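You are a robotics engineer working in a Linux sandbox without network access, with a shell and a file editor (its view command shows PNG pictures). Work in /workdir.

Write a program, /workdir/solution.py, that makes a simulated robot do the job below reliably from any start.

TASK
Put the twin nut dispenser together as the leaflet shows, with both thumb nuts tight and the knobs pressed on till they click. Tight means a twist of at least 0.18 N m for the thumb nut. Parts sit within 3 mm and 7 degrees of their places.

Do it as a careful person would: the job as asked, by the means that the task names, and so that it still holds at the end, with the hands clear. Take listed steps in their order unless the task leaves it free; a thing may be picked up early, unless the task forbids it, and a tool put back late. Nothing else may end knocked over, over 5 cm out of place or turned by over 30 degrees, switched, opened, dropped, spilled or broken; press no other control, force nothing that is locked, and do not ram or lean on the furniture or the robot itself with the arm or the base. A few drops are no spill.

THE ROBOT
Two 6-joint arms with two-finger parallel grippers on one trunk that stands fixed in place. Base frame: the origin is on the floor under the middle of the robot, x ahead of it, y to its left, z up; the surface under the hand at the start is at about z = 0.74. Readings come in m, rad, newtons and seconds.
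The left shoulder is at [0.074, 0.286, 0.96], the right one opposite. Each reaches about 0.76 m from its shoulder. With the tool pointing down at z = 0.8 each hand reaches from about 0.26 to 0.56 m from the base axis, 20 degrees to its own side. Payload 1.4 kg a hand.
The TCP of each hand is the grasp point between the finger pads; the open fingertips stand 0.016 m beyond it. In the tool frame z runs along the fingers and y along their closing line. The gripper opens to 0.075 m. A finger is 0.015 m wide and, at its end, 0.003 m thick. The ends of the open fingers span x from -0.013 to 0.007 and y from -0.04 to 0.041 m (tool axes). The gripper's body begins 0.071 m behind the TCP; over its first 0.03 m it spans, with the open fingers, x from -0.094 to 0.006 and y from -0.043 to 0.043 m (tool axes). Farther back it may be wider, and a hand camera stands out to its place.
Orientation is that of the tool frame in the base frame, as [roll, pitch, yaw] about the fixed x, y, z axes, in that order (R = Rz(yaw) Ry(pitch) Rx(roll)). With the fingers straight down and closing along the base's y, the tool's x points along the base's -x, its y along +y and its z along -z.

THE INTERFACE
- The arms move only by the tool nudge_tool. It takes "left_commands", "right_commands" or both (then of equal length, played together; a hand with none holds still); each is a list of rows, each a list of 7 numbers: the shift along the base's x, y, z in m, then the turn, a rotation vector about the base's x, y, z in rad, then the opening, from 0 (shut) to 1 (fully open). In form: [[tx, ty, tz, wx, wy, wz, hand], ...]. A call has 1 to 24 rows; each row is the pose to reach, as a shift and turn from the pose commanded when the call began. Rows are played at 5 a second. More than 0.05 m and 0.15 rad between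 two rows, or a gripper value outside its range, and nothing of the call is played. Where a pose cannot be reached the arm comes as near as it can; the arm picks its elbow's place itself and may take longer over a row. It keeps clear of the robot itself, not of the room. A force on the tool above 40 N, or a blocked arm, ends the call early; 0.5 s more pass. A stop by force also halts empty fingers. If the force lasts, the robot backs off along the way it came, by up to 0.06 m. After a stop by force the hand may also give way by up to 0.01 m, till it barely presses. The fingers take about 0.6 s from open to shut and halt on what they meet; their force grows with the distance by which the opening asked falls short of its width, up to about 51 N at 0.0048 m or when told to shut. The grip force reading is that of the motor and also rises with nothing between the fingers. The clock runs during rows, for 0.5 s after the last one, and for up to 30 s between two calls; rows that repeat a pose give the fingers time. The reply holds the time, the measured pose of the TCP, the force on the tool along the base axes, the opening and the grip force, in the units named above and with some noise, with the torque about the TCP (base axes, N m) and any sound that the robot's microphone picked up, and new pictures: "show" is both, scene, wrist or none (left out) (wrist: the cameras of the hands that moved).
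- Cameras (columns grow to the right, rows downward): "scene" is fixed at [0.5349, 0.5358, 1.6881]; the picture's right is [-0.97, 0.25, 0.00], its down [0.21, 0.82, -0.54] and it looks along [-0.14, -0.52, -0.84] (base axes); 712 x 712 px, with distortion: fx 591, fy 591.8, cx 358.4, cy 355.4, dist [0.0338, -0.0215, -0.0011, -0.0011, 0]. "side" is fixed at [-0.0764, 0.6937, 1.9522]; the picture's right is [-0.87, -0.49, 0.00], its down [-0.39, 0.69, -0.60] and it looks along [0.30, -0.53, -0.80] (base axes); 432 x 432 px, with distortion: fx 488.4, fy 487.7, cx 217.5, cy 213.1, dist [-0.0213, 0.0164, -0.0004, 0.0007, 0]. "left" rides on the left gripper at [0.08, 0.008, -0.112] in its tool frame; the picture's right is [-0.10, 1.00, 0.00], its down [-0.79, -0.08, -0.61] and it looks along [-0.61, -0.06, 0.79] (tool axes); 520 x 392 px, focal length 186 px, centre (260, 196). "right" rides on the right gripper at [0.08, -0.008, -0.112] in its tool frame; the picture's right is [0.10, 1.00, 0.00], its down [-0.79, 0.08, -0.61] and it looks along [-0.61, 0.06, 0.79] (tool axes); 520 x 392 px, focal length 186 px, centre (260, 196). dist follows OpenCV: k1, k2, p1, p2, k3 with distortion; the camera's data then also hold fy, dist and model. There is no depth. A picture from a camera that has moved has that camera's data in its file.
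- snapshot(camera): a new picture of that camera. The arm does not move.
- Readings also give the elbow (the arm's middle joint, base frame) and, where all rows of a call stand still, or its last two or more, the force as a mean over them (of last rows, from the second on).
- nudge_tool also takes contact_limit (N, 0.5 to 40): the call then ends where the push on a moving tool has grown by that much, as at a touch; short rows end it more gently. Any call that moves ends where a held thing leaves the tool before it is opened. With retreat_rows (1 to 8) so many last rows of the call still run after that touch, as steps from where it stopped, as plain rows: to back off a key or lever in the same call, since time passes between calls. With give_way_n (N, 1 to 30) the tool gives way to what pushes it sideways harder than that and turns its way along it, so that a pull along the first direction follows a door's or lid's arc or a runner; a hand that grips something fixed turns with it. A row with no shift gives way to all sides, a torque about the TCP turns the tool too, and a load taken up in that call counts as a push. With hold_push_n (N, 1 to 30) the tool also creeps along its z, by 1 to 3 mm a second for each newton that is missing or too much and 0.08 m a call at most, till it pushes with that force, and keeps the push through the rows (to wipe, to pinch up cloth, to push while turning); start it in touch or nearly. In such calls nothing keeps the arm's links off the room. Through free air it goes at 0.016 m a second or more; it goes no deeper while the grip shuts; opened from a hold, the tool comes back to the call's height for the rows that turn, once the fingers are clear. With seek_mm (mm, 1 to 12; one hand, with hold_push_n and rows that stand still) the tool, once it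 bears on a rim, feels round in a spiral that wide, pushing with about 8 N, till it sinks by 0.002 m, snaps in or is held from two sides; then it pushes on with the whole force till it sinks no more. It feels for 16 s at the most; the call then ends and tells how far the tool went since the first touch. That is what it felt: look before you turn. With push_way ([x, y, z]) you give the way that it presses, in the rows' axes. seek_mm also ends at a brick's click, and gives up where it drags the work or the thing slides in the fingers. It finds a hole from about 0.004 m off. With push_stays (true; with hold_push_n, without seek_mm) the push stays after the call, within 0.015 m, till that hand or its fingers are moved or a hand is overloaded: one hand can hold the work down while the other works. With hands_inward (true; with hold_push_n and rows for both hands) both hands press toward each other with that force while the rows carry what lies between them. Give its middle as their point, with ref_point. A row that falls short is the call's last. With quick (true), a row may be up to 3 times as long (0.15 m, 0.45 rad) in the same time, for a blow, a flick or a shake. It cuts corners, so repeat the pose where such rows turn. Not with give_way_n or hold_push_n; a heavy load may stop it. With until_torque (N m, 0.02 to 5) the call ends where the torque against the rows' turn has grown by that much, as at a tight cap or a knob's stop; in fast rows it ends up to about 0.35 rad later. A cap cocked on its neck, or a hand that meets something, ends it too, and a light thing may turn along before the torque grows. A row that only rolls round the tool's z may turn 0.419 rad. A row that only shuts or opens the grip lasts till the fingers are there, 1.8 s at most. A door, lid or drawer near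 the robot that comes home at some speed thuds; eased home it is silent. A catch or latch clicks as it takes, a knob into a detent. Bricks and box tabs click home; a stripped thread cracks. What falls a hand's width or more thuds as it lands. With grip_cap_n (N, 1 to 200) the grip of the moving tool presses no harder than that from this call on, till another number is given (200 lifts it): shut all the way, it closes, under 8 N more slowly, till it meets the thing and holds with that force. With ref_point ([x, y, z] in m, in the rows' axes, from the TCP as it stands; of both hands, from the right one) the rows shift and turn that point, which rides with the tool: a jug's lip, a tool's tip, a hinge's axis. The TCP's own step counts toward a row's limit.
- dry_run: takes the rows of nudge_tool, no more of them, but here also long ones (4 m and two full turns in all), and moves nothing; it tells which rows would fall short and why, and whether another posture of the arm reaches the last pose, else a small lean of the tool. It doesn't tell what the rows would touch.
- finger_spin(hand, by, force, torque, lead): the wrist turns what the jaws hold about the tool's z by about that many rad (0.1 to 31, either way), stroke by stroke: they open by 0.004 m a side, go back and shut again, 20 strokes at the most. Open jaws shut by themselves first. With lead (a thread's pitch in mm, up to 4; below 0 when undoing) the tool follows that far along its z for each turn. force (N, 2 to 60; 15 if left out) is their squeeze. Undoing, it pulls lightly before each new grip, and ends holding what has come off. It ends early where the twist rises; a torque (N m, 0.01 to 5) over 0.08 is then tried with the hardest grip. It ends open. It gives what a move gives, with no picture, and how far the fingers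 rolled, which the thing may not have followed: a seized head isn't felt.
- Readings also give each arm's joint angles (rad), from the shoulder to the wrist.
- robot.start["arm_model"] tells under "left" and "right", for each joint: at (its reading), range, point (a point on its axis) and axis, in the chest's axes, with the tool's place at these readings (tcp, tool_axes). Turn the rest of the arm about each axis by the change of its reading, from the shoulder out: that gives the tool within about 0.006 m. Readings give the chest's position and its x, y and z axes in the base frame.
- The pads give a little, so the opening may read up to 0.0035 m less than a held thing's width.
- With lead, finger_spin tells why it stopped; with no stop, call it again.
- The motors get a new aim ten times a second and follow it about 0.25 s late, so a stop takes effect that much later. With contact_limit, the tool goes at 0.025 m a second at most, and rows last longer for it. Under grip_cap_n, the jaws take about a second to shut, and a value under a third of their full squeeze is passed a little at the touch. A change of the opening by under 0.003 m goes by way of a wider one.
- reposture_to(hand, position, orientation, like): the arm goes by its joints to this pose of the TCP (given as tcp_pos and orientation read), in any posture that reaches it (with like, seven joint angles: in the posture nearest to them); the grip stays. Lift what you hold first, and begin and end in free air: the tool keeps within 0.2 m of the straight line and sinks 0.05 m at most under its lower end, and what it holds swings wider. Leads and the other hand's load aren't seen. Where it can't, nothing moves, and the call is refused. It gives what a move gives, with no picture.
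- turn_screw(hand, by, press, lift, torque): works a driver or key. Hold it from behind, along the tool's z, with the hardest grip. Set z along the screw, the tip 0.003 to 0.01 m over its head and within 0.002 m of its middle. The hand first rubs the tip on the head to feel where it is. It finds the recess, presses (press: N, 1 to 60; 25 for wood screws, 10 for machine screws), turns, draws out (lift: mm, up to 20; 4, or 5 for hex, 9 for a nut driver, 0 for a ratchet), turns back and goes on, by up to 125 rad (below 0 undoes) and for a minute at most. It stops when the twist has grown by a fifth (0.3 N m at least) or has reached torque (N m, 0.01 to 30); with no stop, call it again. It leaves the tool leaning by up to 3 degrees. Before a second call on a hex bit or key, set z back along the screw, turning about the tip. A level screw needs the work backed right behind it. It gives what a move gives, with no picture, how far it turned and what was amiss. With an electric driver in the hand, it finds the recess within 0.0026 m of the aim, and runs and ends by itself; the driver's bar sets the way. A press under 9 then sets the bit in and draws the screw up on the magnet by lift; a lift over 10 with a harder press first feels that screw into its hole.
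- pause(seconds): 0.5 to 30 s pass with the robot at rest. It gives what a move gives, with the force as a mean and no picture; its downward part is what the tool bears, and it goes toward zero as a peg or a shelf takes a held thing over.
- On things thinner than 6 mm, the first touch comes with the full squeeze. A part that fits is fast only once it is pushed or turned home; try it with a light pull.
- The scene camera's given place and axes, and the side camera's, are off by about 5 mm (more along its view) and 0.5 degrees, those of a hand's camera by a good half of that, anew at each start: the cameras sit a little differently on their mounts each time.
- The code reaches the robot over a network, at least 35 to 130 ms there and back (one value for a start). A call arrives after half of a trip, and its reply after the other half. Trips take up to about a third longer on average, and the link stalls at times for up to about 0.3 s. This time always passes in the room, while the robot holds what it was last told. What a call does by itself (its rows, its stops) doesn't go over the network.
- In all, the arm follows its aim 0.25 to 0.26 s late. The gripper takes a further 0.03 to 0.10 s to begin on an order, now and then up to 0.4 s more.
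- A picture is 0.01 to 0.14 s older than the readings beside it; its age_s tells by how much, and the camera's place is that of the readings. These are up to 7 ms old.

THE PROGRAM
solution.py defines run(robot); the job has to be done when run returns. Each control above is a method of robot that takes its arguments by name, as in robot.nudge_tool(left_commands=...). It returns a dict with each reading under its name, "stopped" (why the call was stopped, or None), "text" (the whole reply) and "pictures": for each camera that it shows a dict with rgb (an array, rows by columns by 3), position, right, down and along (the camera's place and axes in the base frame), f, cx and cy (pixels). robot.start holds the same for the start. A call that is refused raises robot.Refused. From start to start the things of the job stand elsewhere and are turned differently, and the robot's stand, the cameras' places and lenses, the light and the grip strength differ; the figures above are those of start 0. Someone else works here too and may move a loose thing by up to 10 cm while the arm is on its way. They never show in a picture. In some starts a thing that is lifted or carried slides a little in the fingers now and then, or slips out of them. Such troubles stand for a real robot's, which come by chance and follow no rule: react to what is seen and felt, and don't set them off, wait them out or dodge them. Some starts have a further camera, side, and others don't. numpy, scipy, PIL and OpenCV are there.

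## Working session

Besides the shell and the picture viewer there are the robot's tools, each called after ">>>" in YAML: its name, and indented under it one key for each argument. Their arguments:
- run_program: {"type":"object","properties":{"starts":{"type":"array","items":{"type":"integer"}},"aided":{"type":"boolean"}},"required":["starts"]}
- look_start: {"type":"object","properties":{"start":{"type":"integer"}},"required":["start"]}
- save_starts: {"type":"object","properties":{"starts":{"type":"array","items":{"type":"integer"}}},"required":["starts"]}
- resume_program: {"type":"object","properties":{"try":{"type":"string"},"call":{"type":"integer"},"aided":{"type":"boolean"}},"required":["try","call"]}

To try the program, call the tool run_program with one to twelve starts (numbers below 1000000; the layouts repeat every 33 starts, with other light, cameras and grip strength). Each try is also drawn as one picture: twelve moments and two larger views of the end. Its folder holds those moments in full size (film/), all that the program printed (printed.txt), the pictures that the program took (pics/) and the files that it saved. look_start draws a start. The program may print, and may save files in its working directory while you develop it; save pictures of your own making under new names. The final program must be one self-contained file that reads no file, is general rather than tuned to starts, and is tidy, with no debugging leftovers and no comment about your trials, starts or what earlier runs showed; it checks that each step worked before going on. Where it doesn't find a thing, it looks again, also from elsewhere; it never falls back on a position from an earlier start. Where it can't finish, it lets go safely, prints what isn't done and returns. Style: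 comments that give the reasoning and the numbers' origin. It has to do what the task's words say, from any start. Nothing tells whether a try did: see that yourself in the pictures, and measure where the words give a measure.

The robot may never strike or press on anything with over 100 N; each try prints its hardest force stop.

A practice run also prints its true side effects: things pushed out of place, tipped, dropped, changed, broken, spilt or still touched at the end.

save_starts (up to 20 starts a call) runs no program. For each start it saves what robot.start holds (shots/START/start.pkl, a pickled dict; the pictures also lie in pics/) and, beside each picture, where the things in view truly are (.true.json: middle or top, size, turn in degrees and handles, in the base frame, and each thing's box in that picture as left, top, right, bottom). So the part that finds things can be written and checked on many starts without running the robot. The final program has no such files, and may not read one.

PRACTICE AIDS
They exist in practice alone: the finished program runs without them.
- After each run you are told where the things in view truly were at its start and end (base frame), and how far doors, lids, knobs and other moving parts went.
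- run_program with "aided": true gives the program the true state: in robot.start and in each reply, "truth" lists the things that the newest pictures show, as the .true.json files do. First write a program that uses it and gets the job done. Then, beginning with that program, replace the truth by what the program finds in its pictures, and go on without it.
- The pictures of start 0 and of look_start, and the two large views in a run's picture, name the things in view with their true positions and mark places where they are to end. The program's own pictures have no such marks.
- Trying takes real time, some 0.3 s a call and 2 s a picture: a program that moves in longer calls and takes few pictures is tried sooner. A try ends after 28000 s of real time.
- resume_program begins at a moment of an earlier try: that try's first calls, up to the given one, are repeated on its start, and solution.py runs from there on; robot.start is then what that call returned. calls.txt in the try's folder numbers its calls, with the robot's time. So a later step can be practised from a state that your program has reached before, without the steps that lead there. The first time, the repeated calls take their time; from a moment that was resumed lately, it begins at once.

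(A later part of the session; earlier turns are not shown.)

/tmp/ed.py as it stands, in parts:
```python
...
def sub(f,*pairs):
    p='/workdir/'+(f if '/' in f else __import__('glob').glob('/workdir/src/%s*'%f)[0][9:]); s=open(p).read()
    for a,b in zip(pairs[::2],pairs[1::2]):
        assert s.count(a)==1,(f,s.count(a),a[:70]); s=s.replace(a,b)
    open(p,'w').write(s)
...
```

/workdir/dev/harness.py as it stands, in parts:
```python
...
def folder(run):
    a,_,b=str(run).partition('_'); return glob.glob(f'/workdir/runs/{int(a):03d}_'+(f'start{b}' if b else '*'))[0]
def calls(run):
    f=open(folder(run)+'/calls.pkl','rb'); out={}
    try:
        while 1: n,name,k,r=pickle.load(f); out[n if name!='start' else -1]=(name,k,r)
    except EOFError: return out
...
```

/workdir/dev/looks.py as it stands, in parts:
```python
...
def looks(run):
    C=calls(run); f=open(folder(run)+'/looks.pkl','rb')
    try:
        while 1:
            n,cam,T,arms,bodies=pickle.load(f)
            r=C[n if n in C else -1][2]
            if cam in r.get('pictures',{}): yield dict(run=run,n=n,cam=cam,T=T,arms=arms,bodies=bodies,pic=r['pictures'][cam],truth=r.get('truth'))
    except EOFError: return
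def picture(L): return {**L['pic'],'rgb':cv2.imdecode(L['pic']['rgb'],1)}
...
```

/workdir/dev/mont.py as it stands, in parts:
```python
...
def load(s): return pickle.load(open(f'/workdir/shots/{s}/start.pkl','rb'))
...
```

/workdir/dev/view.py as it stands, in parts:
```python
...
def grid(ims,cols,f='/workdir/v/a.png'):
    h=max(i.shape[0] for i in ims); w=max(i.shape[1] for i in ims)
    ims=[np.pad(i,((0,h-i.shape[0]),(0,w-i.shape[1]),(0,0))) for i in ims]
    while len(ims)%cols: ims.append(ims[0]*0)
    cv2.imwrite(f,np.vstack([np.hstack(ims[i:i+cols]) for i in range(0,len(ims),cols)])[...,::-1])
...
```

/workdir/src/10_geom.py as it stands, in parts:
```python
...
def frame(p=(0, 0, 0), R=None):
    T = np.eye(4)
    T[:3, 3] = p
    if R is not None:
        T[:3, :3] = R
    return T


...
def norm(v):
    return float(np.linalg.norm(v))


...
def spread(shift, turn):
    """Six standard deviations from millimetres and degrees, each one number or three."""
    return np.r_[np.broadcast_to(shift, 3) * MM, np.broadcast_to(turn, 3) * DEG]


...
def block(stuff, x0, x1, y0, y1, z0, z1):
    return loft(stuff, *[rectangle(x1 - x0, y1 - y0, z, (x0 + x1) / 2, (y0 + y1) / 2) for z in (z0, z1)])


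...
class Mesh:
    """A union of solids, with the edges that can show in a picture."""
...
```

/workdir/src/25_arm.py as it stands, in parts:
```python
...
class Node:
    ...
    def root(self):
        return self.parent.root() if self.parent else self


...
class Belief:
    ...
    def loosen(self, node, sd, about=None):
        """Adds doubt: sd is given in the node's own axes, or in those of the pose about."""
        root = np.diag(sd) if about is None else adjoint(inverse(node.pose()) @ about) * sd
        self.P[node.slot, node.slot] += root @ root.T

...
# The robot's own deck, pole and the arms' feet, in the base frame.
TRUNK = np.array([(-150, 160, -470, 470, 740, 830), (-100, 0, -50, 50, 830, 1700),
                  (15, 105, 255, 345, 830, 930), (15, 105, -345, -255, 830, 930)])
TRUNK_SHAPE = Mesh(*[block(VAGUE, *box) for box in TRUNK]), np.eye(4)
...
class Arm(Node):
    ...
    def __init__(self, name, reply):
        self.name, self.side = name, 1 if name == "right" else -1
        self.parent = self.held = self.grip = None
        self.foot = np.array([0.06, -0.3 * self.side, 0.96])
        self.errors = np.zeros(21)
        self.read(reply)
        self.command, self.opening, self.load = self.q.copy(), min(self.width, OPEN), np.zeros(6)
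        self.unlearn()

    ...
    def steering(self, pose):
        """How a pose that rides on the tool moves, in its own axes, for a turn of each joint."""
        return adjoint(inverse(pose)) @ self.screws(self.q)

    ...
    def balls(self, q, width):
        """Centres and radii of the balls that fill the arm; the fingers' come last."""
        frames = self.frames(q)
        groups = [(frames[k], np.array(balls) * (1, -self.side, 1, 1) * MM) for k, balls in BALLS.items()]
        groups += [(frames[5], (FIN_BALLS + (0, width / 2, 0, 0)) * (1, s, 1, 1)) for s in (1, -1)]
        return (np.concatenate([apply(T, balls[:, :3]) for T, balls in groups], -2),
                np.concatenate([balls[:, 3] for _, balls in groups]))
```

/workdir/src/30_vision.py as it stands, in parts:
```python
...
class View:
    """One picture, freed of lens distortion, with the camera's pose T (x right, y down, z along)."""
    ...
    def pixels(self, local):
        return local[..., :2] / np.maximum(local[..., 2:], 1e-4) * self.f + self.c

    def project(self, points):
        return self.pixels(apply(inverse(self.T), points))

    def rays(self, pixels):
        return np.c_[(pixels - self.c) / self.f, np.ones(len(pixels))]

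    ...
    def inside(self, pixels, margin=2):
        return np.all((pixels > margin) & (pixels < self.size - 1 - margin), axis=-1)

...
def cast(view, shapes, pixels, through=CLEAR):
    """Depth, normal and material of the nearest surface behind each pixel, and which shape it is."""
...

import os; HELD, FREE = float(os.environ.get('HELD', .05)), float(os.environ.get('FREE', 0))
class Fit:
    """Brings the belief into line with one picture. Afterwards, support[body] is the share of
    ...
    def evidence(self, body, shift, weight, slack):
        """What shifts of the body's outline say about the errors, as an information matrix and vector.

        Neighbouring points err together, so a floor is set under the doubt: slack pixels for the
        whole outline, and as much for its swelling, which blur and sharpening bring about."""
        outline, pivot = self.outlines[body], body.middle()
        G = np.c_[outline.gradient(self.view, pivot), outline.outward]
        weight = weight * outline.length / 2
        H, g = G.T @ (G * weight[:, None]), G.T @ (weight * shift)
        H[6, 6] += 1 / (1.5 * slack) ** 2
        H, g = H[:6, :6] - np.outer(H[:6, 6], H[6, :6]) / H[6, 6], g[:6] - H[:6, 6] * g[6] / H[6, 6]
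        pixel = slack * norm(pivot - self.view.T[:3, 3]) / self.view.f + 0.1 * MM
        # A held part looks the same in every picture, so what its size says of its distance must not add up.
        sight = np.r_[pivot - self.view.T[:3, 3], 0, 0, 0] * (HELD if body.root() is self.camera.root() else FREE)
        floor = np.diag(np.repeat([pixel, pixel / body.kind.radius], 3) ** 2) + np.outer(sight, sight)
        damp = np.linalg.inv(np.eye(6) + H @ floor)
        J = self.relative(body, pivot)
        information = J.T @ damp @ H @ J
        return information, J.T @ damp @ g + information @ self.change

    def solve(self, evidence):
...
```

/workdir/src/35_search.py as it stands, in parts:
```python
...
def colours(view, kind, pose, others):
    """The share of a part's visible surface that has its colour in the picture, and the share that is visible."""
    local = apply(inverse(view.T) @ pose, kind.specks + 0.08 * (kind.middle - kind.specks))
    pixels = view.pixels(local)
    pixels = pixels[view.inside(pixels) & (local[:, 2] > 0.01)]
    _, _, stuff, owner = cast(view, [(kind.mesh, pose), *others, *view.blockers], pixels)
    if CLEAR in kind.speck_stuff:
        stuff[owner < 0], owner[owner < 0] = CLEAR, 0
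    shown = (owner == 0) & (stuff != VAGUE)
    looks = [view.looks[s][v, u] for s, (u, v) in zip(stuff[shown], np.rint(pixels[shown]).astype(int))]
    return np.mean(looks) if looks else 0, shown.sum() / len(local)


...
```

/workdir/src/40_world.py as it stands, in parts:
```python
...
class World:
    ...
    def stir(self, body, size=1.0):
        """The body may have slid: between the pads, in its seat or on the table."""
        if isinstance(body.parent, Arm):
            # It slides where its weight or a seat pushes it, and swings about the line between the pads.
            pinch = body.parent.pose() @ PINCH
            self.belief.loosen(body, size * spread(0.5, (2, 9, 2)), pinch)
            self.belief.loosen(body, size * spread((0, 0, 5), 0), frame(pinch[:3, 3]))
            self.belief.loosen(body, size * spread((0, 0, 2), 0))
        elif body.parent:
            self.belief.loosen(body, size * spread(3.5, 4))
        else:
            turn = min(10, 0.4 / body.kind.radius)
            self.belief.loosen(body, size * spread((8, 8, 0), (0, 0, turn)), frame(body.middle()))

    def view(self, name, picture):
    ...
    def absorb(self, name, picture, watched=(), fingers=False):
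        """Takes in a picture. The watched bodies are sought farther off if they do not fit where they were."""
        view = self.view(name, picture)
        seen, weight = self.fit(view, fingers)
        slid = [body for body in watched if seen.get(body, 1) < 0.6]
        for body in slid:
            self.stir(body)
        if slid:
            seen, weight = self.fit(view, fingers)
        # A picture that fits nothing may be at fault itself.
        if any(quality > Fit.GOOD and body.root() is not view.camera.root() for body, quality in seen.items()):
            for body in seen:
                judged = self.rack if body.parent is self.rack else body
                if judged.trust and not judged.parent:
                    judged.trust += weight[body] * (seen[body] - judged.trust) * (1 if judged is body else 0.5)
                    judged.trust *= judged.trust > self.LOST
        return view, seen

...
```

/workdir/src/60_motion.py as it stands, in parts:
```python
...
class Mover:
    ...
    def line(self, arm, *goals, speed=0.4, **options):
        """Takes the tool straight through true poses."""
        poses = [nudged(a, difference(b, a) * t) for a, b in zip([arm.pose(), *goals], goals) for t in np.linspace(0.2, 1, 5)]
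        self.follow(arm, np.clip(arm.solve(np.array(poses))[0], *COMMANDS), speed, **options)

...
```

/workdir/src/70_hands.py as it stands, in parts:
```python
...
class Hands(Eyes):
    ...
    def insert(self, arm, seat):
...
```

View /workdir/v/a.png

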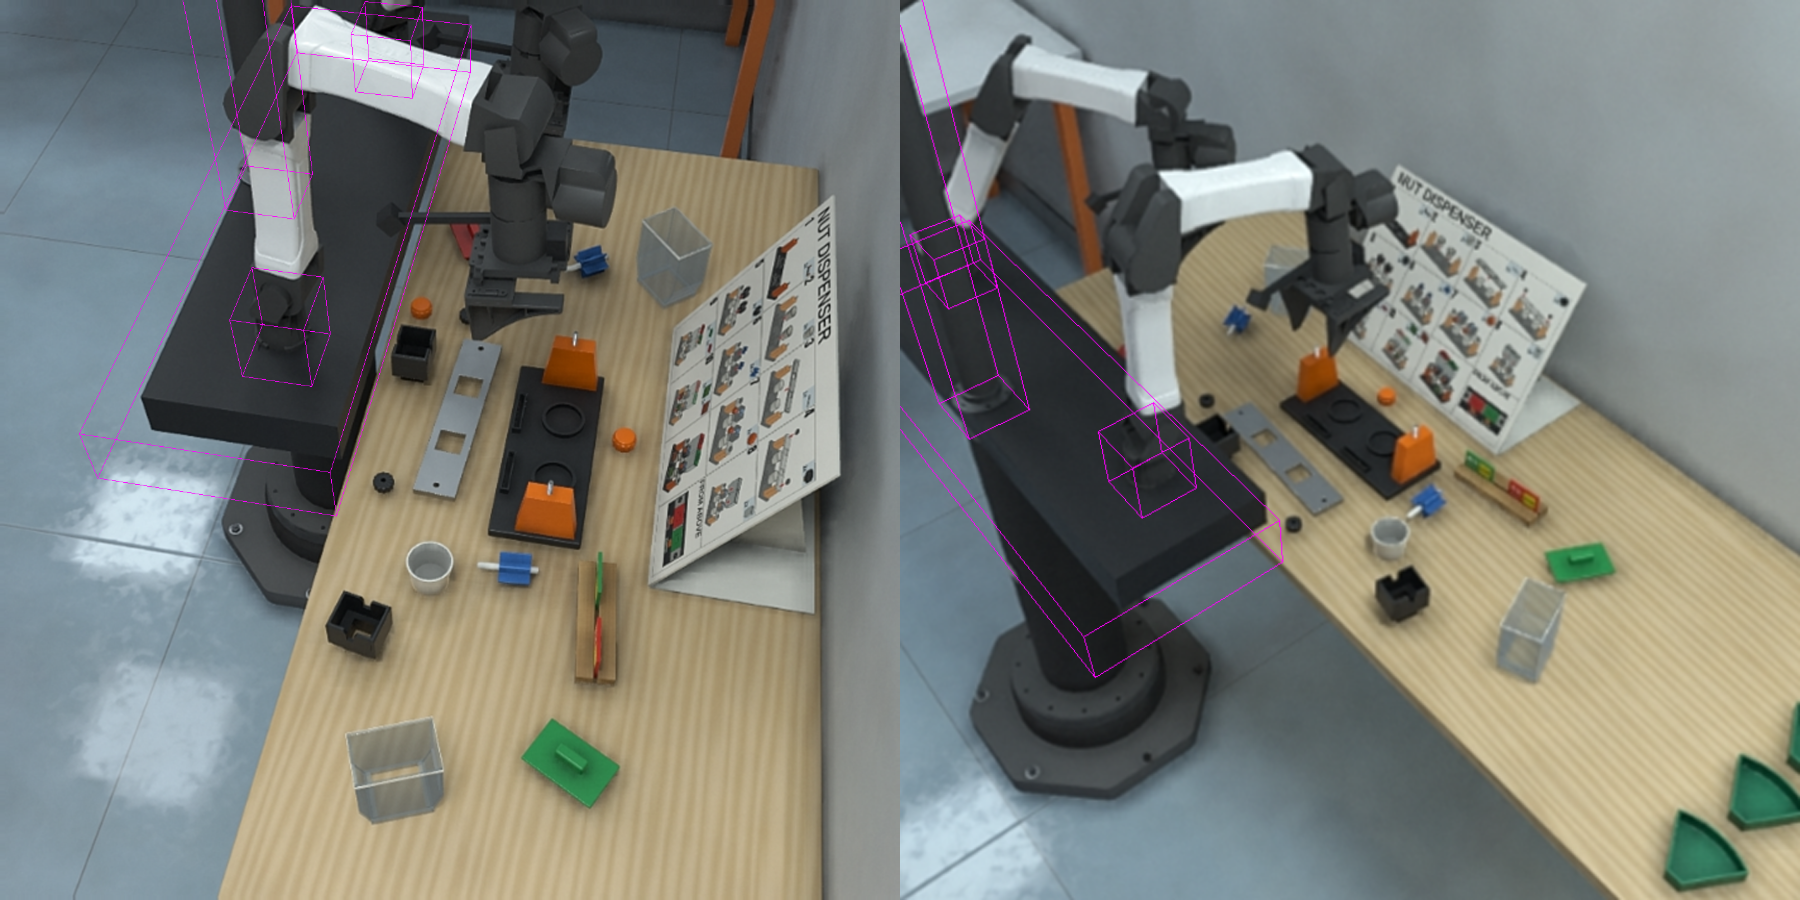

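```bash
cd /workdir/dev; python3 - <<'E'
from harness import *
s=load(7); V=[View(s['pictures'][c]) for c in('scene','side')]
def tri(a,b):
    A=np.zeros((3,3)); B=np.zeros(3)
    for v,p in zip(V,(a,b)):
        p=(np.array(p)+.5)*v.size/900-.5; d=v.rays(p[None])[0]@v.T[:3,:3].T; d/=norm(d); M=np.eye(3)-np.outer(d,d); A+=M; B+=M@v.T[:3,3]
    x=np.linalg.solve(A,B); return x,[np.round((v.project(x)+.5)*900/v.size-np.array(p),0) for v,p in zip(V,(a,b))]
for a,b in (((143,397),(215,583)),((338,428),(366,494)),((149,430),(219,606)),((339,458),(366,520))): print(tri(a,b))
ims=[]
for st in (7,23,20,11):
    s=load(st); v=View(s['pictures']['scene']); im=cv2.resize(up(v.rgb,1,.6),None,fx=1.5,fy=1.5)
    for box in [(-110,160,-420,420,840,885)]:
        m=Mesh(block(VAGUE,*box))
        for e in m.edges:
            a,b=(v.project(m.points[e[:2]])*1.5+.25).astype(int); cv2.line(im,tuple(map(int,a)),tuple(map(int,b)),(255,0,255),1)
    ims.append(im[:700,:760])
grid(ims,2)
E
```

```text
(array([-0.08 , -0.428,  0.854]), [array([-0.,  7.]), array([-3., -5.])])
(array([ 0.162, -0.433,  0.859]), [array([-0.,  5.]), array([-2., -3.])])
(array([-0.082, -0.432,  0.803]), [array([0., 3.]), array([-1., -1.])])
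(array([ 0.159, -0.433,  0.804]), [array([0., 3.]), array([-1., -2.])])
```

View /workdir/v/a.png

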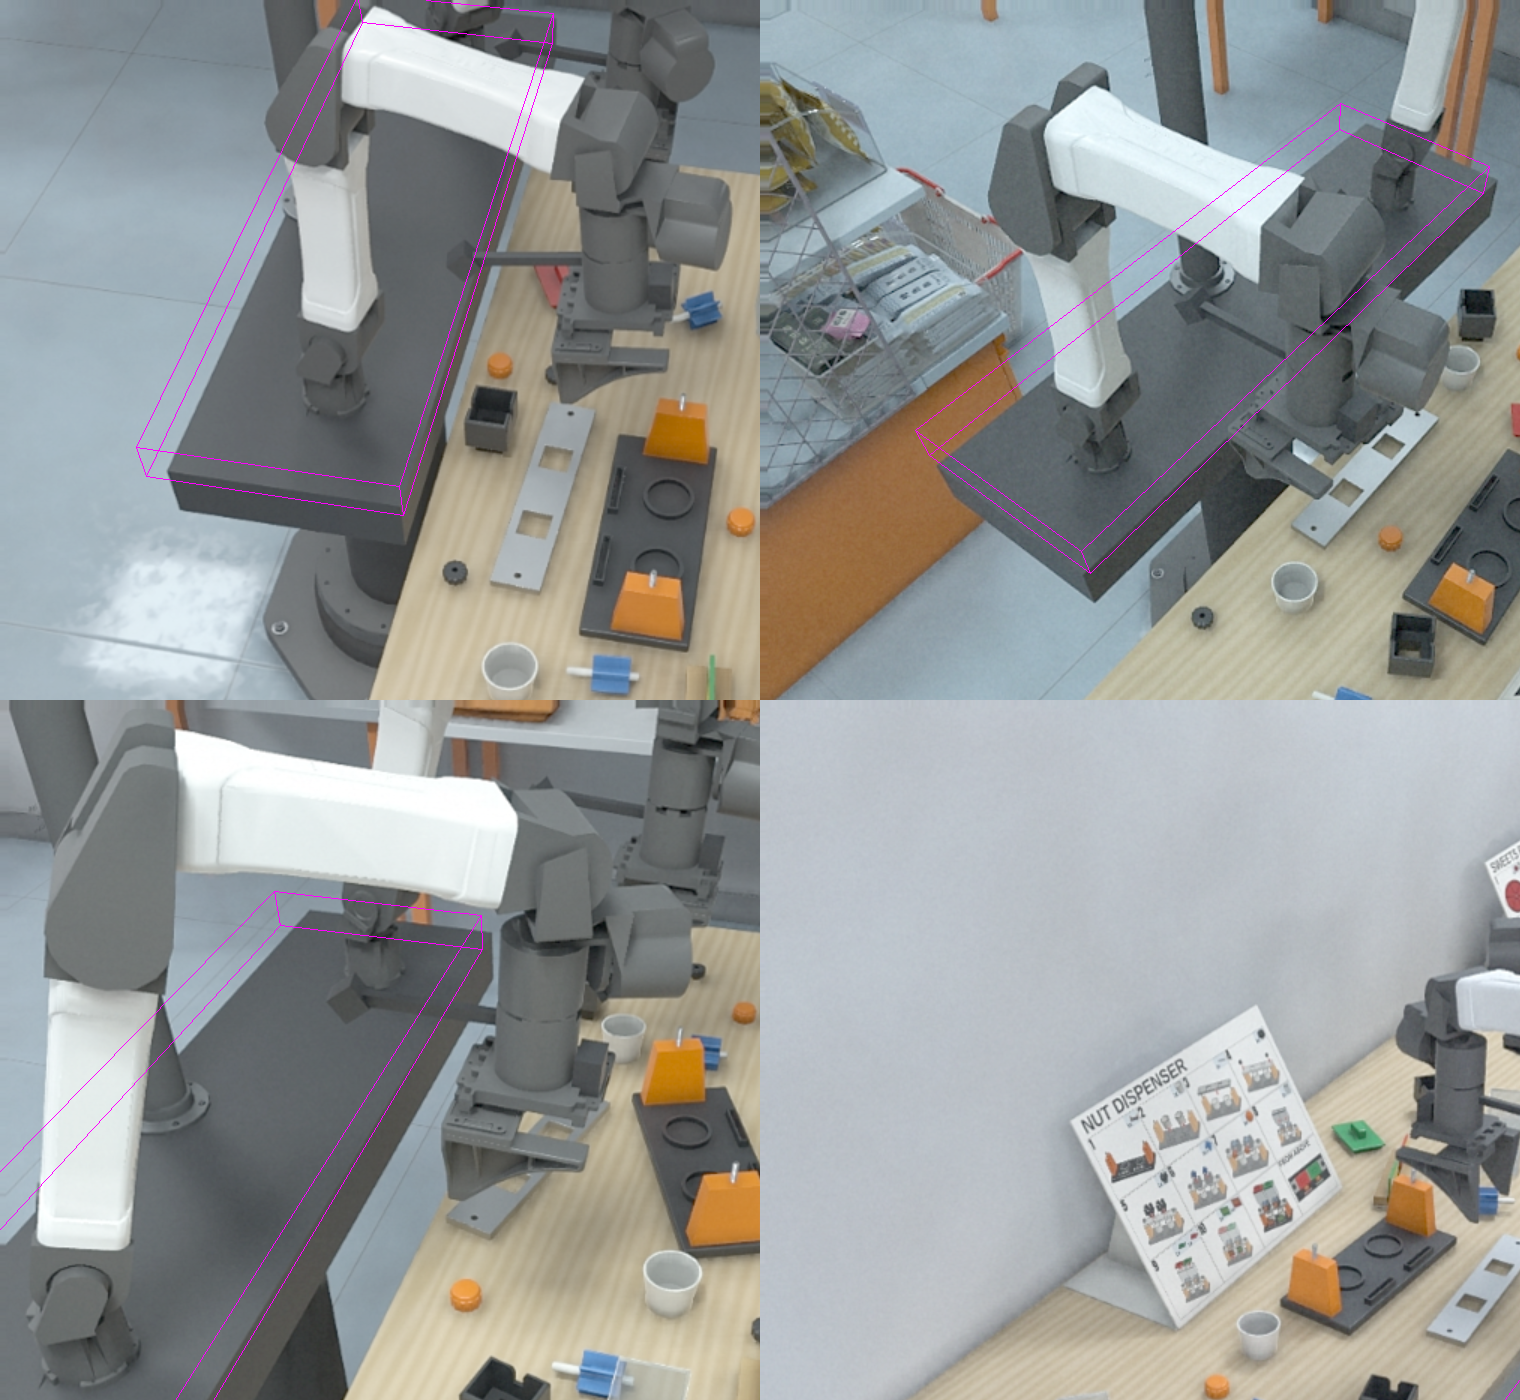

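```bash
cd /workdir/dev; cat ed.py; cat est.py estp.py; python3 - <<'E'
from harness import *
import itertools
for run in '026_17 026_20 026_5 026_15 026_24 026_13'.split():
    f=open(folder(run)+'/looks.pkl','rb'); last=None
    try:
        while 1:
            n,cam,T,arms,B=pickle.load(f)
            held=[b for b in B if b[2] and b[0]=='knob' and abs(b[1][2,2])<.3]
            if held and (last is None or n-last>25):
                last=n; name,q,w,err=[a for a in arms if a[0]==cam][0]
                arm=Arm(name,load(0)); arm.q=q; arm.errors=err; J=arm.steering(held[0][1]); W=np.array([1,1,30,.05,.05,.05]); out=[]
                for joints in SUBSETS:
                    A=J[:,joints]; B_=A*W[:,None]; turn=np.linalg.solve(B_.T@B_+1e-4*np.eye(len(joints)),B_[2]*30); turn/=(A@turn)[2]; m=A@turn
                    sc=norm((A[:2]-np.outer(m[:2],A[2]))*SCATTER[joints])*1e3
                    out.append((np.sqrt(sc**2+(2*norm(m[:2]))**2+(10*.03*norm(m[3:5]))**2),''.join(map(str,joints+1)),sc,norm(m[:2]),norm(m[3:5])*.01/DEG,turn*10))
                out.sort(key=lambda x:x[0]); print(run,n,name,q.round(2))
                for o in out[:3]+[o for o in out if o[1]=='123456']: print('   %.2f %s sc %.2f slant %.2f rot %.1f'%o[:5],o[5].round(0))
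    except EOFError: pass
E
```

```text
import sys
def sub(f,*pairs):
    p='/workdir/'+(f if '/' in f else __import__('glob').glob('/workdir/src/%s*'%f)[0][9:]); s=open(p).read()
    for a,b in zip(pairs[::2],pairs[1::2]):
        assert s.count(a)==1,(f,s.count(a),a[:70]); s=s.replace(a,b)
    open(p,'w').write(s)
def cut(f,a,b,new):
    """replace from the line starting a up to (not including) b"""
    p='/workdir/'+(f if '/' in f else __import__('glob').glob('/workdir/src/%s*'%f)[0][9:]); s=open(p).read()
    assert s.count(a)==1,(f,s.count(a),a); i=s.index(a); j=s.index(b,i+len(a)) if b else len(s)
    open(p,'w').write(s[:i]+new+s[j:])
"""Replays the estimator alone over recorded insertions. usage: est.py NAME part/of runs..."""
from ex import *
import re
def recs(run):
    f=open(folder(run)+'/looks.pkl','rb')
    try:
        while 1: yield pickle.load(f)
    except EOFError: return
def TR(r):
    t=r.get('truth'); return (t['things'] if isinstance(t,dict) else t) or []
def episodes(run):
    txt=open(folder(run)+'/log.txt').read()
    for seg in re.split(r'(?m)^== ',txt)[1:]:
        m=re.match(r'.* call (\d+)',seg); p=re.search(r'  pick (.*) (left|right) tilt (-?\d+) w ([\d.]+) at \[(.*?)\]',seg)
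        if p and 'enter' in seg and 'width' in seg: yield int(m[1]),p,seg
def replay(run,most=7,only=None):
    C=calls(run); R=list(recs(run)); last=TR([r for _,_,r in C.values() if r.get('truth')][-1])
    for n0,p,seg in episodes(run):
        if only and p[1].split()[-1] not in only: continue
        d=ckpt(run,n0); j=Job.__new__(Job); vars(j).update(d); w=j.world; arm=w.arms[p[2]]; kind=[k for k in GRIPS if k.name==p[1]][0]
        body=min(w.of(kind),key=lambda b:norm(b.middle()-np.array(p[5].split(),float)))
        fails=[int(x) for x in re.findall(r'(\d+) (?:enter|press) False',seg)]; ents=[int(x) for x in re.findall(r'(\d+) enter',seg)]
        k=0; n=n0; j.robot=None
        while k<most and n+1 in C:
            n+=1; name,kw,r=C[n]
            if 'time_s' in r and 'left_tcp_pos' in r and name!='snapshot': w.read(r)
            if arm.held and arm.width>arm.grip.width+.005: break
            if 'grip_cap_n' in kw and not arm.held:
                tool=arm.pose(); G=[g for g in GRIPS[kind] if g.tilt==int(p[3]) and abs(g.width*1e3-float(p[4]))<.06]
                _,g,here=min(((norm(difference(P@g.T,tool)*[30,30,30,1,1,1]),g,P) for g in G for P in body.pose()@likenesses(kind)),key=lambda x:x[0])
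                w.belief.attach(body,body.parent,here); arm.held,arm.grip=body,g
                if hasattr(w,'take'): w.take(arm,body,g)
                else:
                    w.belief.attach(body,arm,body.pose()); w.belief.loosen(body, spread((1, 5, 0.3), (4, 1, 8)), tool)
                    w.belief.impose(body, tool @ inverse(g.T), spread((np.inf, 0.8, np.inf), (1, np.inf, 1)), tool)
            for rec in [x for x in R if x[0]==n]:
                cam=rec[1]
                if cam not in r.get('pictures',{}): continue
                seat=min([s for s in j.seats if s.kind is kind and not s.body],key=lambda s:norm(s.pose()[:2,3]-body.middle()[:2]))
                if arm.held:
                    w.stir(body,.2 if k==0 else .25 if k==1 else .6 if n-1 in fails else .3 if n-1 in ents else .12); k+=1
                view,seen=w.absorb(cam,unpack(r)['pictures'][cam],[body]+([seat.parent] if k>1 else []))
                T=TR(r); t=[t for t in T if KIND.get(t['name']) is kind and norm(t['centre']-body.middle())<.03]; ts=[t for t in T if t['name']=='dispenser stand']
                if k>1 and t and ts:
                    S=w.stand.pose(); TS=true_bodies(ts)[0][1]
                    if abs(wrap(yaw_of(S)-yaw_of(TS)))>.3: continue
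                    e=S[:3,:3]@(apply(inverse(S),body.middle())-apply(inverse(TS),t[0]['centre']))
                    fin=[x for x in last if KIND.get(x['name']) is kind and abs(x['centre'][2]-.846)<.008 and norm(np.array(x['centre'][:2])-t[0]['centre'][:2])<.02]
                    if kind is NUT and fin and abs(wrap(true_bodies([x for x in last if x['name']=='dispenser stand'])[0][1][0,0]-TS[0,0]))<.02: e[:2]=(body.middle()-seat.pose()[:3,3]-t[0]['centre']+fin[0]['centre'])[:2]
                    los=(body.middle()-view.T[:3,3])*(1,1,0); los/=norm(los)
                    if kind is KNOB: los=seat.pose()[:3,2]; los=(body.middle()-view.T[:3,3]); los-=seat.pose()[:3,2]*(los@seat.pose()[:3,2]); los/=norm(los); up=seat.pose()[:3,2]
                    else: up=EZ
                    yield kind.name.split()[-1],run,n,k,int(p[3]),np.array([e@los,e@np.cross(up,los),e@up])*1e3,seen.get(body,-1)
def report(rows):
    for kind in dict.fromkeys(r[0] for r in rows):
        out=[]
        for a,b in (2,3),(4,9):
            E=np.array([r[5] for r in rows if r[0]==kind and a<=r[3]<=b and norm(r[5])<20])
            if len(E): out.append('n %3d mean %s rms %s'%(len(E),f(E.mean(0)),f(np.sqrt((E**2).mean(0)))))
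        print('%-8s'%kind,' | '.join(out))
    E=np.array([r[5] for r in rows if r[3]>=3 and norm(r[5])<20]); print('all',f(np.sqrt((E**2).mean(0)),2))
RUNS='026_13 026_15 026_17 026_20 026_23 026_24 026_3 026_4 026_5 026_7'.split()
def one(a): return list(replay(a,only=os.environ.get('ONLY','').split() or None))
if __name__=='__main__':
    from multiprocessing import Pool
    rows=sum(Pool(2).map(one,sys.argv[2:] or RUNS,1),[]); pickle.dump(rows,open('/tmp/est_%s.pkl'%sys.argv[1],'wb')); report(rows)
from est import *
rows=pickle.load(open('/tmp/est_%s.pkl'%sys.argv[1],'rb')); cur=None
for r in rows:
    if r[0] in sys.argv[2:]:
        if r[3]==2: print('\n',r[0],r[1],r[2],'tilt',r[4],end=' ')
        if r[3] in(2,3,5,7): print(f(r[5]),'%.2f'%r[6],end=' ')
026_17 405 right [ 0.97  0.94  1.98 -1.27  2.07 -1.76]
   1.55 156 sc 1.08 slant 0.09 rot 2.1 [33. 68. 16.]
   1.55 15 sc 1.07 slant 0.15 rot 2.1 [33. 69.]
   1.65 145 sc 1.25 slant 0.06 rot 2.0 [32.  6. 68.]
   3.40 123456 sc 3.40 slant 0.00 rot 0.0 [ 20. -10.  27. -15.  20.   3.]
026_17 436 right [ 0.95  0.88  2.   -1.15  2.04 -1.65]
   1.59 156 sc 1.09 slant 0.09 rot 2.2 [34. 71. 18.]
   1.61 15 sc 1.09 slant 0.16 rot 2.2 [34. 71.]
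   1.70 145 sc 1.28 slant 0.06 rot 2.1 [34.  6. 71.]
   3.55 123456 sc 3.55 slant 0.00 rot 0.0 [ 20. -13.  28. -12.  19.   5.]
026_17 466 right [ 0.94  0.91  2.   -1.23  1.99 -1.68]
   1.76 156 sc 1.14 slant 0.09 rot 2.5 [36. 79. 17.]
   1.76 15 sc 1.13 slant 0.16 rot 2.5 [36. 80.]
   1.86 145 sc 1.32 slant 0.08 rot 2.5 [36.  6. 79.]
   3.53 123456 sc 3.53 slant 0.00 rot 0.0 [ 19. -13.  31. -16.  19.   4.]
026_17 497 right [ 0.91  0.89  2.04 -1.28  1.86 -1.71]
   1.86 15 sc 1.08 slant 0.18 rot 2.8 [41. 90.]
   1.87 156 sc 1.09 slant 0.11 rot 2.9 [41. 90. 18.]
   1.96 145 sc 1.30 slant 0.10 rot 2.8 [41.  6. 90.]
   3.55 123456 sc 3.55 slant 0.00 rot 0.0 [ 19. -11.  30. -17.  19.   3.]
026_17 524 left [ 0.66  0.78  2.33 -1.39  1.34 -1.88]
   2.52 345 sc 2.36 slant 0.03 rot 1.7 [ 36. -45. -30.]
   2.53 3456 sc 2.36 slant 0.03 rot 1.7 [ 36. -45. -30.  -2.]
   2.60 34 sc 2.10 slant 0.75 rot 0.6 [ 53. -66.]
   3.34 123456 sc 3.34 slant 0.00 rot 0.1 [ 17. -10.  35. -24.  15.   3.]
026_17 553 left [ 0.65  0.81  2.35 -1.46  1.28 -1.87]
   2.46 345 sc 2.30 slant 0.03 rot 1.7 [ 35. -42. -30.]
   2.47 3456 sc 2.30 slant 0.03 rot 1.7 [ 35. -42. -29.  -2.]
   2.53 34 sc 2.06 slant 0.72 rot 0.5 [ 52. -62.]
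   3.28 123456 sc 3.28 slant 0.00 rot 0.1 [ 17.  -9.  35. -25.  15.   3.]
026_17 579 left [ 0.64  0.83  2.31 -1.47  1.27 -1.82]
   2.47 345 sc 2.31 slant 0.03 rot 1.7 [ 35. -43. -29.]
   2.48 3456 sc 2.31 slant 0.03 rot 1.7 [ 35. -43. -29.  -1.]
   2.53 34 sc 2.09 slant 0.70 rot 0.6 [ 51. -63.]
   3.32 123456 sc 3.32 slant 0.00 rot 0.1 [ 16. -10.  36. -25.  14.   2.]
026_17 606 left [ 0.98  0.98  1.93 -1.19  2.99  1.68]
   1.47 156 sc 1.15 slant 0.11 rot 1.7 [ 25.  56. -18.]
   1.52 15 sc 1.14 slant 0.20 rot 1.8 [25. 56.]
   1.52 145 sc 1.23 slant 0.04 rot 1.7 [25. 12. 55.]
   3.05 123456 sc 3.05 slant 0.00 rot 0.1 [ 19. -11.  29.  -6.  19.  12.]
026_17 639 left [ 0.98  0.96  1.95 -1.21  2.99  1.7 ]
   1.47 156 sc 1.15 slant 0.11 rot 1.7 [ 25.  56. -18.]
   1.51 15 sc 1.14 slant 0.19 rot 1.7 [26. 56.]
   1.51 145 sc 1.23 slant 0.04 rot 1.7 [25. 11. 55.]
   3.02 123456 sc 3.02 slant 0.00 rot 0.1 [ 19. -11.  28.  -6.  19.  11.]
026_20 311 right [ 1.38  0.99  1.59 -0.71  2.47 -1.66]
   0.83 156 sc 0.76 slant 0.09 rot 0.5 [22. 27. 23.]
   0.90 15 sc 0.73 slant 0.21 rot 0.6 [22. 27.]
   0.95 1456 sc 0.92 slant 0.01 rot 0.4 [21.  9. 27. 12.]
   3.41 123456 sc 3.41 slant 0.00 rot 0.1 [20. -5.  9.  3. 18. 10.]
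026_20 338 right [ 1.36  0.96  1.64 -0.76  2.43 -1.65]
   0.87 156 sc 0.78 slant 0.09 rot 0.6 [22. 29. 23.]
   0.93 15 sc 0.76 slant 0.21 rot 0.7 [22. 29.]
   0.99 1456 sc 0.95 slant 0.01 rot 0.5 [22.  9. 29. 12.]
   3.43 123456 sc 3.43 slant 0.00 rot 0.0 [20. -6. 11.  2. 18. 10.]
026_20 365 right [ 1.34  1.    1.61 -0.79  2.4  -1.61]
   0.88 156 sc 0.81 slant 0.08 rot 0.6 [22. 31. 19.]
   0.93 15 sc 0.79 slant 0.17 rot 0.7 [22. 31.]
   1.02 1456 sc 0.97 slant 0.02 rot 0.6 [22.  7. 31. 10.]
   3.49 123456 sc 3.49 slant 0.00 rot 0.0 [20. -7. 12.  1. 18.  9.]
026_20 393 right [ 1.39  1.1   1.25 -0.1   2.61 -1.72]
   0.79 156 sc 0.70 slant 0.16 rot 0.4 [20. 17. 37.]
   0.82 16 sc 0.29 slant 0.34 rot 0.7 [18. 40.]
   0.91 1456 sc 0.89 slant 0.01 rot 0.3 [19. 18. 19. 22.]
   3.34 123456 sc 3.34 slant 0.00 rot 0.2 [19. -5.  8. 14. 13. 20.]
026_20 423 right [ 1.38  1.04  1.3  -0.1   2.57 -1.81]
   0.88 156 sc 0.75 slant 0.17 rot 0.6 [20. 20. 41.]
   0.90 16 sc 0.33 slant 0.38 rot 0.7 [19. 47.]
   0.99 1456 sc 0.96 slant 0.01 rot 0.4 [20. 18. 22. 23.]
   3.40 123456 sc 3.40 slant 0.00 rot 0.1 [19. -7. 11. 12. 13. 19.]
026_20 452 right [ 1.37  1.07  1.28 -0.06  2.58 -1.82]
   0.88 16 sc 0.34 slant 0.37 rot 0.6 [19. 49.]
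   0.88 156 sc 0.74 slant 0.18 rot 0.6 [20. 19. 43.]
   0.98 1456 sc 0.96 slant 0.01 rot 0.5 [20. 19. 22. 24.]
   3.39 123456 sc 3.39 slant 0.00 rot 0.1 [19. -7. 11. 12. 13. 20.]
026_20 487 right [ 1.35  0.92  1.69 -0.73  2.34 -1.64]
   0.84 156 sc 0.75 slant 0.09 rot 0.6 [23. 29. 25.]
   0.91 15 sc 0.72 slant 0.22 rot 0.7 [23. 29.]
   0.98 1456 sc 0.95 slant 0.01 rot 0.5 [23.  9. 29. 12.]
   3.49 123456 sc 3.49 slant 0.00 rot 0.1 [21. -5. 10.  2. 18. 10.]
026_20 515 right [ 1.34  0.96  1.69 -0.85  2.3  -1.6 ]
   0.87 156 sc 0.78 slant 0.07 rot 0.7 [23. 33. 18.]
   0.91 15 sc 0.76 slant 0.16 rot 0.7 [23. 33.]
   1.03 1456 sc 0.98 slant 0.02 rot 0.6 [23.  6. 33.  9.]
   3.54 123456 sc 3.54 slant 0.00 rot 0.0 [21. -6. 12. -0. 19.  8.]
026_20 546 right [ 1.34  0.93  1.69 -0.82  2.29 -1.59]
   0.88 156 sc 0.79 slant 0.07 rot 0.7 [23. 33. 19.]
   0.93 15 sc 0.77 slant 0.17 rot 0.7 [23. 33.]
   1.04 1456 sc 0.99 slant 0.02 rot 0.6 [23.  6. 33. 10.]
   3.56 123456 sc 3.56 slant 0.00 rot 0.0 [20. -6. 12. -0. 19.  8.]
026_20 576 right [ 1.32  0.91  1.74 -0.85  2.2  -1.6 ]
   0.85 156 sc 0.75 slant 0.06 rot 0.7 [24. 34. 17.]
   0.88 15 sc 0.73 slant 0.15 rot 0.7 [24. 34.]
   1.03 1456 sc 0.97 slant 0.02 rot 0.6 [24.  5. 34.  9.]
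   3.61 123456 sc 3.61 slant 0.00 rot 0.0 [21. -6. 11. -1. 19.  7.]
026_20 602 right [ 1.31  0.93  1.73 -0.85  2.2  -1.61]
   0.85 156 sc 0.74 slant 0.07 rot 0.7 [24. 33. 20.]
   0.88 15 sc 0.71 slant 0.17 rot 0.7 [24. 33.]
   1.02 1456 sc 0.96 slant 0.02 rot 0.6 [24.  6. 34. 10.]
   3.60 123456 sc 3.60 slant 0.00 rot 0.0 [21. -6. 11. -1. 19.  8.]
026_20 630 right [ 1.37  1.03  1.45 -0.45  2.5  -1.65]
   0.78 156 sc 0.70 slant 0.12 rot 0.5 [21. 22. 29.]
   0.90 1456 sc 0.89 slant 0.01 rot 0.3 [20. 12. 23. 16.]
   0.90 16 sc 0.23 slant 0.37 rot 0.9 [18. 30.]
   3.43 123456 sc 3.43 slant 0.00 rot 0.1 [19. -4.  7.  8. 16. 14.]
026_20 656 right [ 1.34  0.97  1.55 -0.52  2.38 -1.7 ]
   0.94 156 sc 0.80 slant 0.12 rot 0.8 [22. 30. 32.]
   1.05 15 sc 0.76 slant 0.29 rot 0.9 [22. 30.]
   1.06 145 sc 0.98 slant 0.03 rot 0.7 [22. 15. 31.]
   3.54 123456 sc 3.54 slant 0.00 rot 0.0 [20. -8. 13.  3. 17. 13.]
026_20 684 right [ 1.34  0.99  1.54 -0.58  2.4  -1.72]
   0.92 156 sc 0.80 slant 0.12 rot 0.8 [22. 29. 30.]
   1.02 15 sc 0.76 slant 0.27 rot 0.8 [22. 30.]
   1.04 145 sc 0.97 slant 0.03 rot 0.7 [22. 14. 31.]
   3.53 123456 sc 3.53 slant 0.00 rot 0.0 [20. -7. 13.  2. 17. 12.]
026_20 713 right [ 1.3   0.85  1.66 -0.5   2.14 -1.71]
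   0.91 156 sc 0.66 slant 0.12 rot 1.1 [24. 28. 36.]
   0.96 15 sc 0.58 slant 0.32 rot 0.8 [23. 27.]
   1.00 1456 sc 0.96 slant 0.02 rot 0.5 [23. 11. 29. 16.]
   3.68 123456 sc 3.68 slant 0.00 rot 0.0 [20. -5. 11.  0. 17. 12.]
026_20 744 right [ 1.29  0.83  1.71 -0.51  2.09 -1.72]
   0.94 156 sc 0.65 slant 0.13 rot 1.2 [24. 29. 38.]
   0.98 15 sc 0.57 slant 0.33 rot 0.8 [24. 28.]
   1.02 1456 sc 0.97 slant 0.02 rot 0.6 [24. 11. 31. 17.]
   3.71 123456 sc 3.71 slant 0.00 rot 0.0 [21. -5. 11. -0. 17. 12.]
026_20 773 right [ 1.29  0.84  1.7  -0.48  2.08 -1.72]
   0.96 156 sc 0.65 slant 0.14 rot 1.2 [24. 29. 39.]
   0.99 15 sc 0.57 slant 0.34 rot 0.8 [24. 28.]
   1.03 1456 sc 0.98 slant 0.02 rot 0.6 [24. 11. 31. 17.]
   3.73 123456 sc 3.73 slant 0.00 rot 0.0 [21. -5. 12. -0. 17. 12.]
026_5 326 left [ 1.03  0.82  2.27 -1.29  2.18 -1.86]
   1.57 156 sc 1.04 slant 0.14 rot 2.2 [38. 72. 32.]
   1.60 15 sc 1.02 slant 0.28 rot 2.1 [38. 74.]
   1.60 145 sc 1.21 slant 0.06 rot 2.0 [37. 12. 74.]
   3.13 123456 sc 3.13 slant 0.00 rot 0.0 [ 23.  -8.  25. -14.  22.   6.]
026_5 355 left [ 1.    0.8   2.28 -1.26  2.08 -1.84]
   1.74 156 sc 1.07 slant 0.13 rot 2.6 [41. 82. 32.]
   1.77 15 sc 1.06 slant 0.27 rot 2.5 [42. 85.]
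   1.79 145 sc 1.26 slant 0.08 rot 2.4 [41. 11. 84.]
   3.22 123456 sc 3.22 slant 0.00 rot 0.0 [ 22. -10.  28. -15.  21.   6.]
026_5 381 left [ 0.99  0.82  2.26 -1.27  2.07 -1.77]
   1.78 156 sc 1.08 slant 0.13 rot 2.7 [42. 84. 30.]
   1.80 15 sc 1.07 slant 0.26 rot 2.6 [42. 86.]
   1.83 145 sc 1.27 slant 0.08 rot 2.5 [41. 10. 85.]
   3.25 123456 sc 3.25 slant 0.00 rot 0.0 [ 21. -10.  29. -15.  20.   6.]
026_5 415 right [ 1.1   0.88  2.17 -1.38  2.32 -1.78]
   1.13 156 sc 0.91 slant 0.07 rot 1.2 [31. 51. 17.]
   1.15 15 sc 0.90 slant 0.15 rot 1.2 [31. 51.]
   1.23 145 sc 1.06 slant 0.04 rot 1.2 [31.  8. 51.]
   3.06 123456 sc 3.06 slant 0.00 rot 0.0 [24. -6. 18. -8. 23.  5.]
026_15 422 right [ 1.07  1.02  1.77 -1.12  2.29 -1.67]
   1.21 156 sc 1.00 slant 0.07 rot 1.3 [26. 47. 15.]
   1.22 15 sc 0.99 slant 0.14 rot 1.3 [26. 48.]
   1.31 145 sc 1.13 slant 0.04 rot 1.2 [26.  7. 48.]
   3.40 123456 sc 3.40 slant 0.00 rot 0.0 [ 20.  -9.  21. -10.  20.   4.]
026_15 448 right [ 1.05  0.99  1.77 -1.06  2.22 -1.65]
   1.32 156 sc 1.04 slant 0.08 rot 1.5 [27. 52. 17.]
   1.34 15 sc 1.03 slant 0.15 rot 1.5 [27. 53.]
   1.42 145 sc 1.19 slant 0.04 rot 1.5 [27.  7. 53.]
   3.51 123456 sc 3.51 slant 0.00 rot 0.0 [ 20. -11.  24. -10.  19.   5.]
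026_24 337 left [ 1.05  0.88  2.15 -1.36  2.18 -1.76]
   1.35 156 sc 1.00 slant 0.08 rot 1.7 [33. 61. 18.]
   1.37 15 sc 1.00 slant 0.16 rot 1.7 [33. 62.]
   1.46 145 sc 1.17 slant 0.05 rot 1.7 [33.  7. 62.]
   3.18 123456 sc 3.18 slant 0.00 rot 0.0 [ 23.  -8.  23. -12.  22.   5.]
026_24 378 right [ 0.89  0.83  2.36 -1.48  1.77 -1.83]
   1.89 15 sc 0.92 slant 0.24 rot 3.0 [ 53. 105.]
   1.90 156 sc 0.94 slant 0.14 rot 3.1 [ 53. 104.  25.]
   1.97 145 sc 1.19 slant 0.13 rot 3.0 [ 52.   8. 104.]
   3.20 123456 sc 3.20 slant 0.00 rot 0.1 [ 23.  -6.  26. -18.  22.   4.]
026_24 406 right [ 0.86  0.8   2.36 -1.5   1.75 -1.74]
   1.92 15 sc 0.93 slant 0.18 rot 3.1 [ 54. 108.]
   1.92 156 sc 0.94 slant 0.14 rot 3.2 [ 54. 108.  16.]
   2.03 145 sc 1.19 slant 0.13 rot 3.1 [ 54.   5. 108.]
   3.24 123456 sc 3.24 slant 0.00 rot 0.1 [ 23.  -8.  27. -18.  22.   3.]
026_13 337 right [ 1.11  0.96  1.88 -1.15  2.17 -1.72]
   1.26 156 sc 0.98 slant 0.08 rot 1.5 [28. 52. 18.]
   1.27 15 sc 0.97 slant 0.16 rot 1.4 [28. 53.]
   1.37 145 sc 1.15 slant 0.04 rot 1.4 [28.  7. 53.]
   3.46 123456 sc 3.46 slant 0.00 rot 0.0 [ 21.  -9.  22. -10.  20.   5.]
026_13 376 left [ 0.74  0.71  2.54 -1.36  1.77 -1.94]
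   2.29 145 sc 1.24 slant 0.16 rot 3.6 [ 67.  16. 134.]
   2.39 1346 sc 2.35 slant 0.01 rot 0.8 [ 15.  35. -39.   1.]
   2.39 134 sc 2.35 slant 0.01 rot 0.8 [ 15.  35. -38.]
   3.00 123456 sc 3.00 slant 0.00 rot 0.1 [ 23.  -6.  30. -21.  21.   7.]
```

```bash
cd /workdir/dev; python3 - <<'E'
from ed import *
sub('25',"TRUNK = np.array([(-150, 160, -470, 470, 740, 830), (-100, 0, -50, 50, 830, 1700),\n                  (15, 105, 255, 345, 830, 930), (15, 105, -345, -255, 830, 930)])",
 "TRUNK = np.array([(-82, 163, -433, 433, 798, 862), (-100, 0, -50, 50, 862, 1700),\n                  (15, 105, 255, 345, 862, 950), (15, 105, -345, -255, 862, 950)])")
sub('30',"import os; HELD, FREE = float(os.environ.get('HELD', .05)), float(os.environ.get('FREE', 0))\n","",
 "(HELD if body.root() is self.camera.root() else FREE)","(0.05 if body.root() is self.camera.root() else 0.01)")
sub('35',"""    pixels = pixels[view.inside(pixels) & (local[:, 2] > 0.01)]
    _, _, stuff, owner = cast(view, [(kind.mesh, pose), *others, *view.blockers], pixels)
    if CLEAR in kind.speck_stuff:
        stuff[owner < 0], owner[owner < 0] = CLEAR, 0
    shown = (owner == 0) & (stuff != VAGUE)
    looks = [view.looks[s][v, u] for s, (u, v) in zip(stuff[shown], np.rint(pixels[shown]).astype(int))]
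    return np.mean(looks) if looks else 0, shown.sum() / len(local)
""","""    framed = view.inside(pixels) & (local[:, 2] > 0.01)
    depth, _, stuff, owner = cast(view, [(kind.mesh, pose), *others, *view.blockers], pixels[framed])
    clear = CLEAR in kind.speck_stuff
    if clear:
        stuff[owner < 0], owner[owner < 0] = CLEAR, 0
    shown = (owner == 0) & (stuff != VAGUE)
    looks = [view.looks[s][v, u] for s, (u, v) in zip(stuff[shown], np.rint(pixels[framed][shown]).astype(int))]
    # Another thing that shows through a clear part speaks neither for it nor against it.
    looks += [0.5] * np.sum(clear & (owner > 0) & (depth > local[framed, 2]))
    return np.mean(looks) if looks else 0, len(looks) / len(local)
""")
sub('40',"""            self.belief.loosen(body, size * spread((0, 0, 5), 0), frame(pinch[:3, 3]))
""","""            self.belief.loosen(body, np.sqrt(size) * spread((0, 0, 5), 0), frame(pinch[:3, 3]))
""","""        slid = [body for body in watched if seen.get(body, 1) < 0.6]
        for body in slid:
            self.stir(body)
        if slid:
            seen, weight = self.fit(view, fingers)
""","""        arm = self.arms.get(name)
        slid = [body for body in watched if seen.get(body, 1) < (max(0.6, arm.fitted - 0.12) if arm and body is arm.held else 0.6)]
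        for body in slid:
            self.stir(body)
        if slid:
            seen, weight = self.fit(view, fingers)
        if arm:
            arm.fitted = seen.get(arm.held, 0)
""")
sub('25',"        self.parent = self.held = self.grip = None\n","        # The part in the hand, how it is held, and how well it fitted the last picture.\n        self.parent, self.held, self.grip, self.fitted = None, None, None, 0\n")
E
python3 - <<'E'
import sys; sys.path.insert(0,'/workdir/dev')
from harness import *
for run,n in (('026_23',40),('026_23',45),('026_20',36)):
    C=calls(run); r=C[n][2]; s='right' if 'right_commands' in C[n][1] else 'left'; arm=Arm(s,r); c,rad=arm.balls(arm.q,arm.width); box=TRUNK[0].reshape(3,2)*MM
    d=np.linalg.norm(np.maximum(abs(c-box.mean(1))-np.diff(box)[:,0]/2,0),axis=1)-rad; print(d.min(),c[d.argmin()],rad[d.argmin()])
E
sed -i 's/^        d=ckpt(run,n0); j=Job.__new__(Job); vars(j).update(d); w=j.world;/        d=ckpt(run,n0); j=Job.__new__(Job); vars(j).update(d); w=j.world; Arm.fitted=0;/' est.py; time python3 est.py s1
```

```text
-0.005621051239808581 [ 0.176 -0.065  0.87 ] 0.021
-0.008210185634303112 [ 0.174 -0.068  0.869] 0.021
-0.005053277228611236 [0.177 0.181 0.869] 0.021
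cup      n  40 mean [0.5 0.2 -0.8] rms [1.1 0.5 1.0] | n  35 mean [1.0 0.3 -0.9] rms [1.3 0.6 1.2]
plate    n  20 mean [0.2 -0.1 0.2] rms [0.9 0.4 0.7] | n  14 mean [0.3 -0.0 0.1] rms [0.9 0.4 0.7]
nut      n  22 mean [-0.1 0.6 0.3] rms [0.7 0.8 0.5] | n  29 mean [-0.3 0.7 0.3] rms [0.7 0.9 0.6]
housing  n  20 mean [0.3 0.2 -0.3] rms [1.1 0.7 0.7] | n  23 mean [0.3 0.2 -0.4] rms [0.9 0.4 0.7]
wheel    n  20 mean [-0.4 0.1 -0.0] rms [0.9 0.6 0.6] | n  14 mean [-0.4 0.3 -0.1] rms [0.8 0.8 0.6]
knob     n  10 mean [0.2 0.1 -0.7] rms [0.8 0.6 0.9] | n  16 mean [0.4 0.2 -0.4] rms [1.0 0.6 0.8]
hopper   n  18 mean [-0.1 -0.0 0.1] rms [0.9 0.9 0.8] | n  17 mean [0.2 0.1 0.5] rms [1.0 0.7 1.3]
lid      n  16 mean [0.3 0.3 0.2] rms [1.7 0.6 0.8] | n  18 mean [0.3 0.1 0.2] rms [1.4 0.7 0.6]
ticket   n  18 mean [-0.1 0.1 -0.1] rms [1.3 0.6 0.5] | n  16 mean [-0.4 0.0 -0.2] rms [1.4 0.8 0.5]
all [1.08 0.69 0.81]
real	2m57.560s
user	5m21.820s
sys	0m1.916s
```

```bash
cd /workdir/dev; cat t_top.py; python3 t_top.py 11 12 19 30; grep "  end" ../runs/026_start23/log.txt | grep -i nut;  grep "  end" ../runs/026_start3/log.txt | grep -i nut; grep "  end" ../runs/026_start4/log.txt | grep -i hous
```

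```text
from t_plan import *
def top(w,txt=''):
    k=520; im=np.full((int(.95*k),int(1.7*k),3),255,np.uint8)
    P=lambda p:np.c_[(0.85-p[...,1])*k,(0.95-p[...,0])*k].astype(np.int32)
    x0,x1=w.table[:2]; cv2.rectangle(im,tuple(P(np.array([[x0,1]]))[0].tolist()),tuple(P(np.array([[x1,-1]]))[0].tolist()),(240,230,200),-1)
    for a in w.arms.values():
        for r in .2,.4,.6,.7: cv2.circle(im,tuple(P(a.foot[None])[0].tolist()),int(r*k),(200,200,200),1)
    col={BLACK:(0,0,0),ORANGE:(255,120,0),METAL:(130,130,150),WHITE:(190,190,190),BLUE:(0,0,255),RED:(255,0,0),GREEN:(0,160,0),CLEAR:(120,220,255),VAGUE:(150,110,60),WOOD:(150,110,60),YELLOW:(255,255,0)}
    for b in w.bodies:
        for pts,_,st in b.kind.solids:
            h=cv2.convexHull(P(apply(b.pose(),pts*MM))); cv2.polylines(im,[h],True,col[st],1 if b.kind in(LEAFLET,STAND) else 2)
    cv2.putText(im,str(txt),(5,25),0,.8,(0,0,0),2)
    return im
if __name__=='__main__':
    grid([top(setup(int(s)).world,s) for s in sys.argv[1:]],2)
  end thumb nut [-118.5 0.6 106.0] yaw 93 tilt 0
  end thumb nut [-93.9 109.7 8.0] yaw -93 tilt 180
  end wheel housing [-188.5 -92.2 24.0] yaw -60 tilt 90
  end wheel housing [409.9 324.1 31.0] yaw -91 tilt 0
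```

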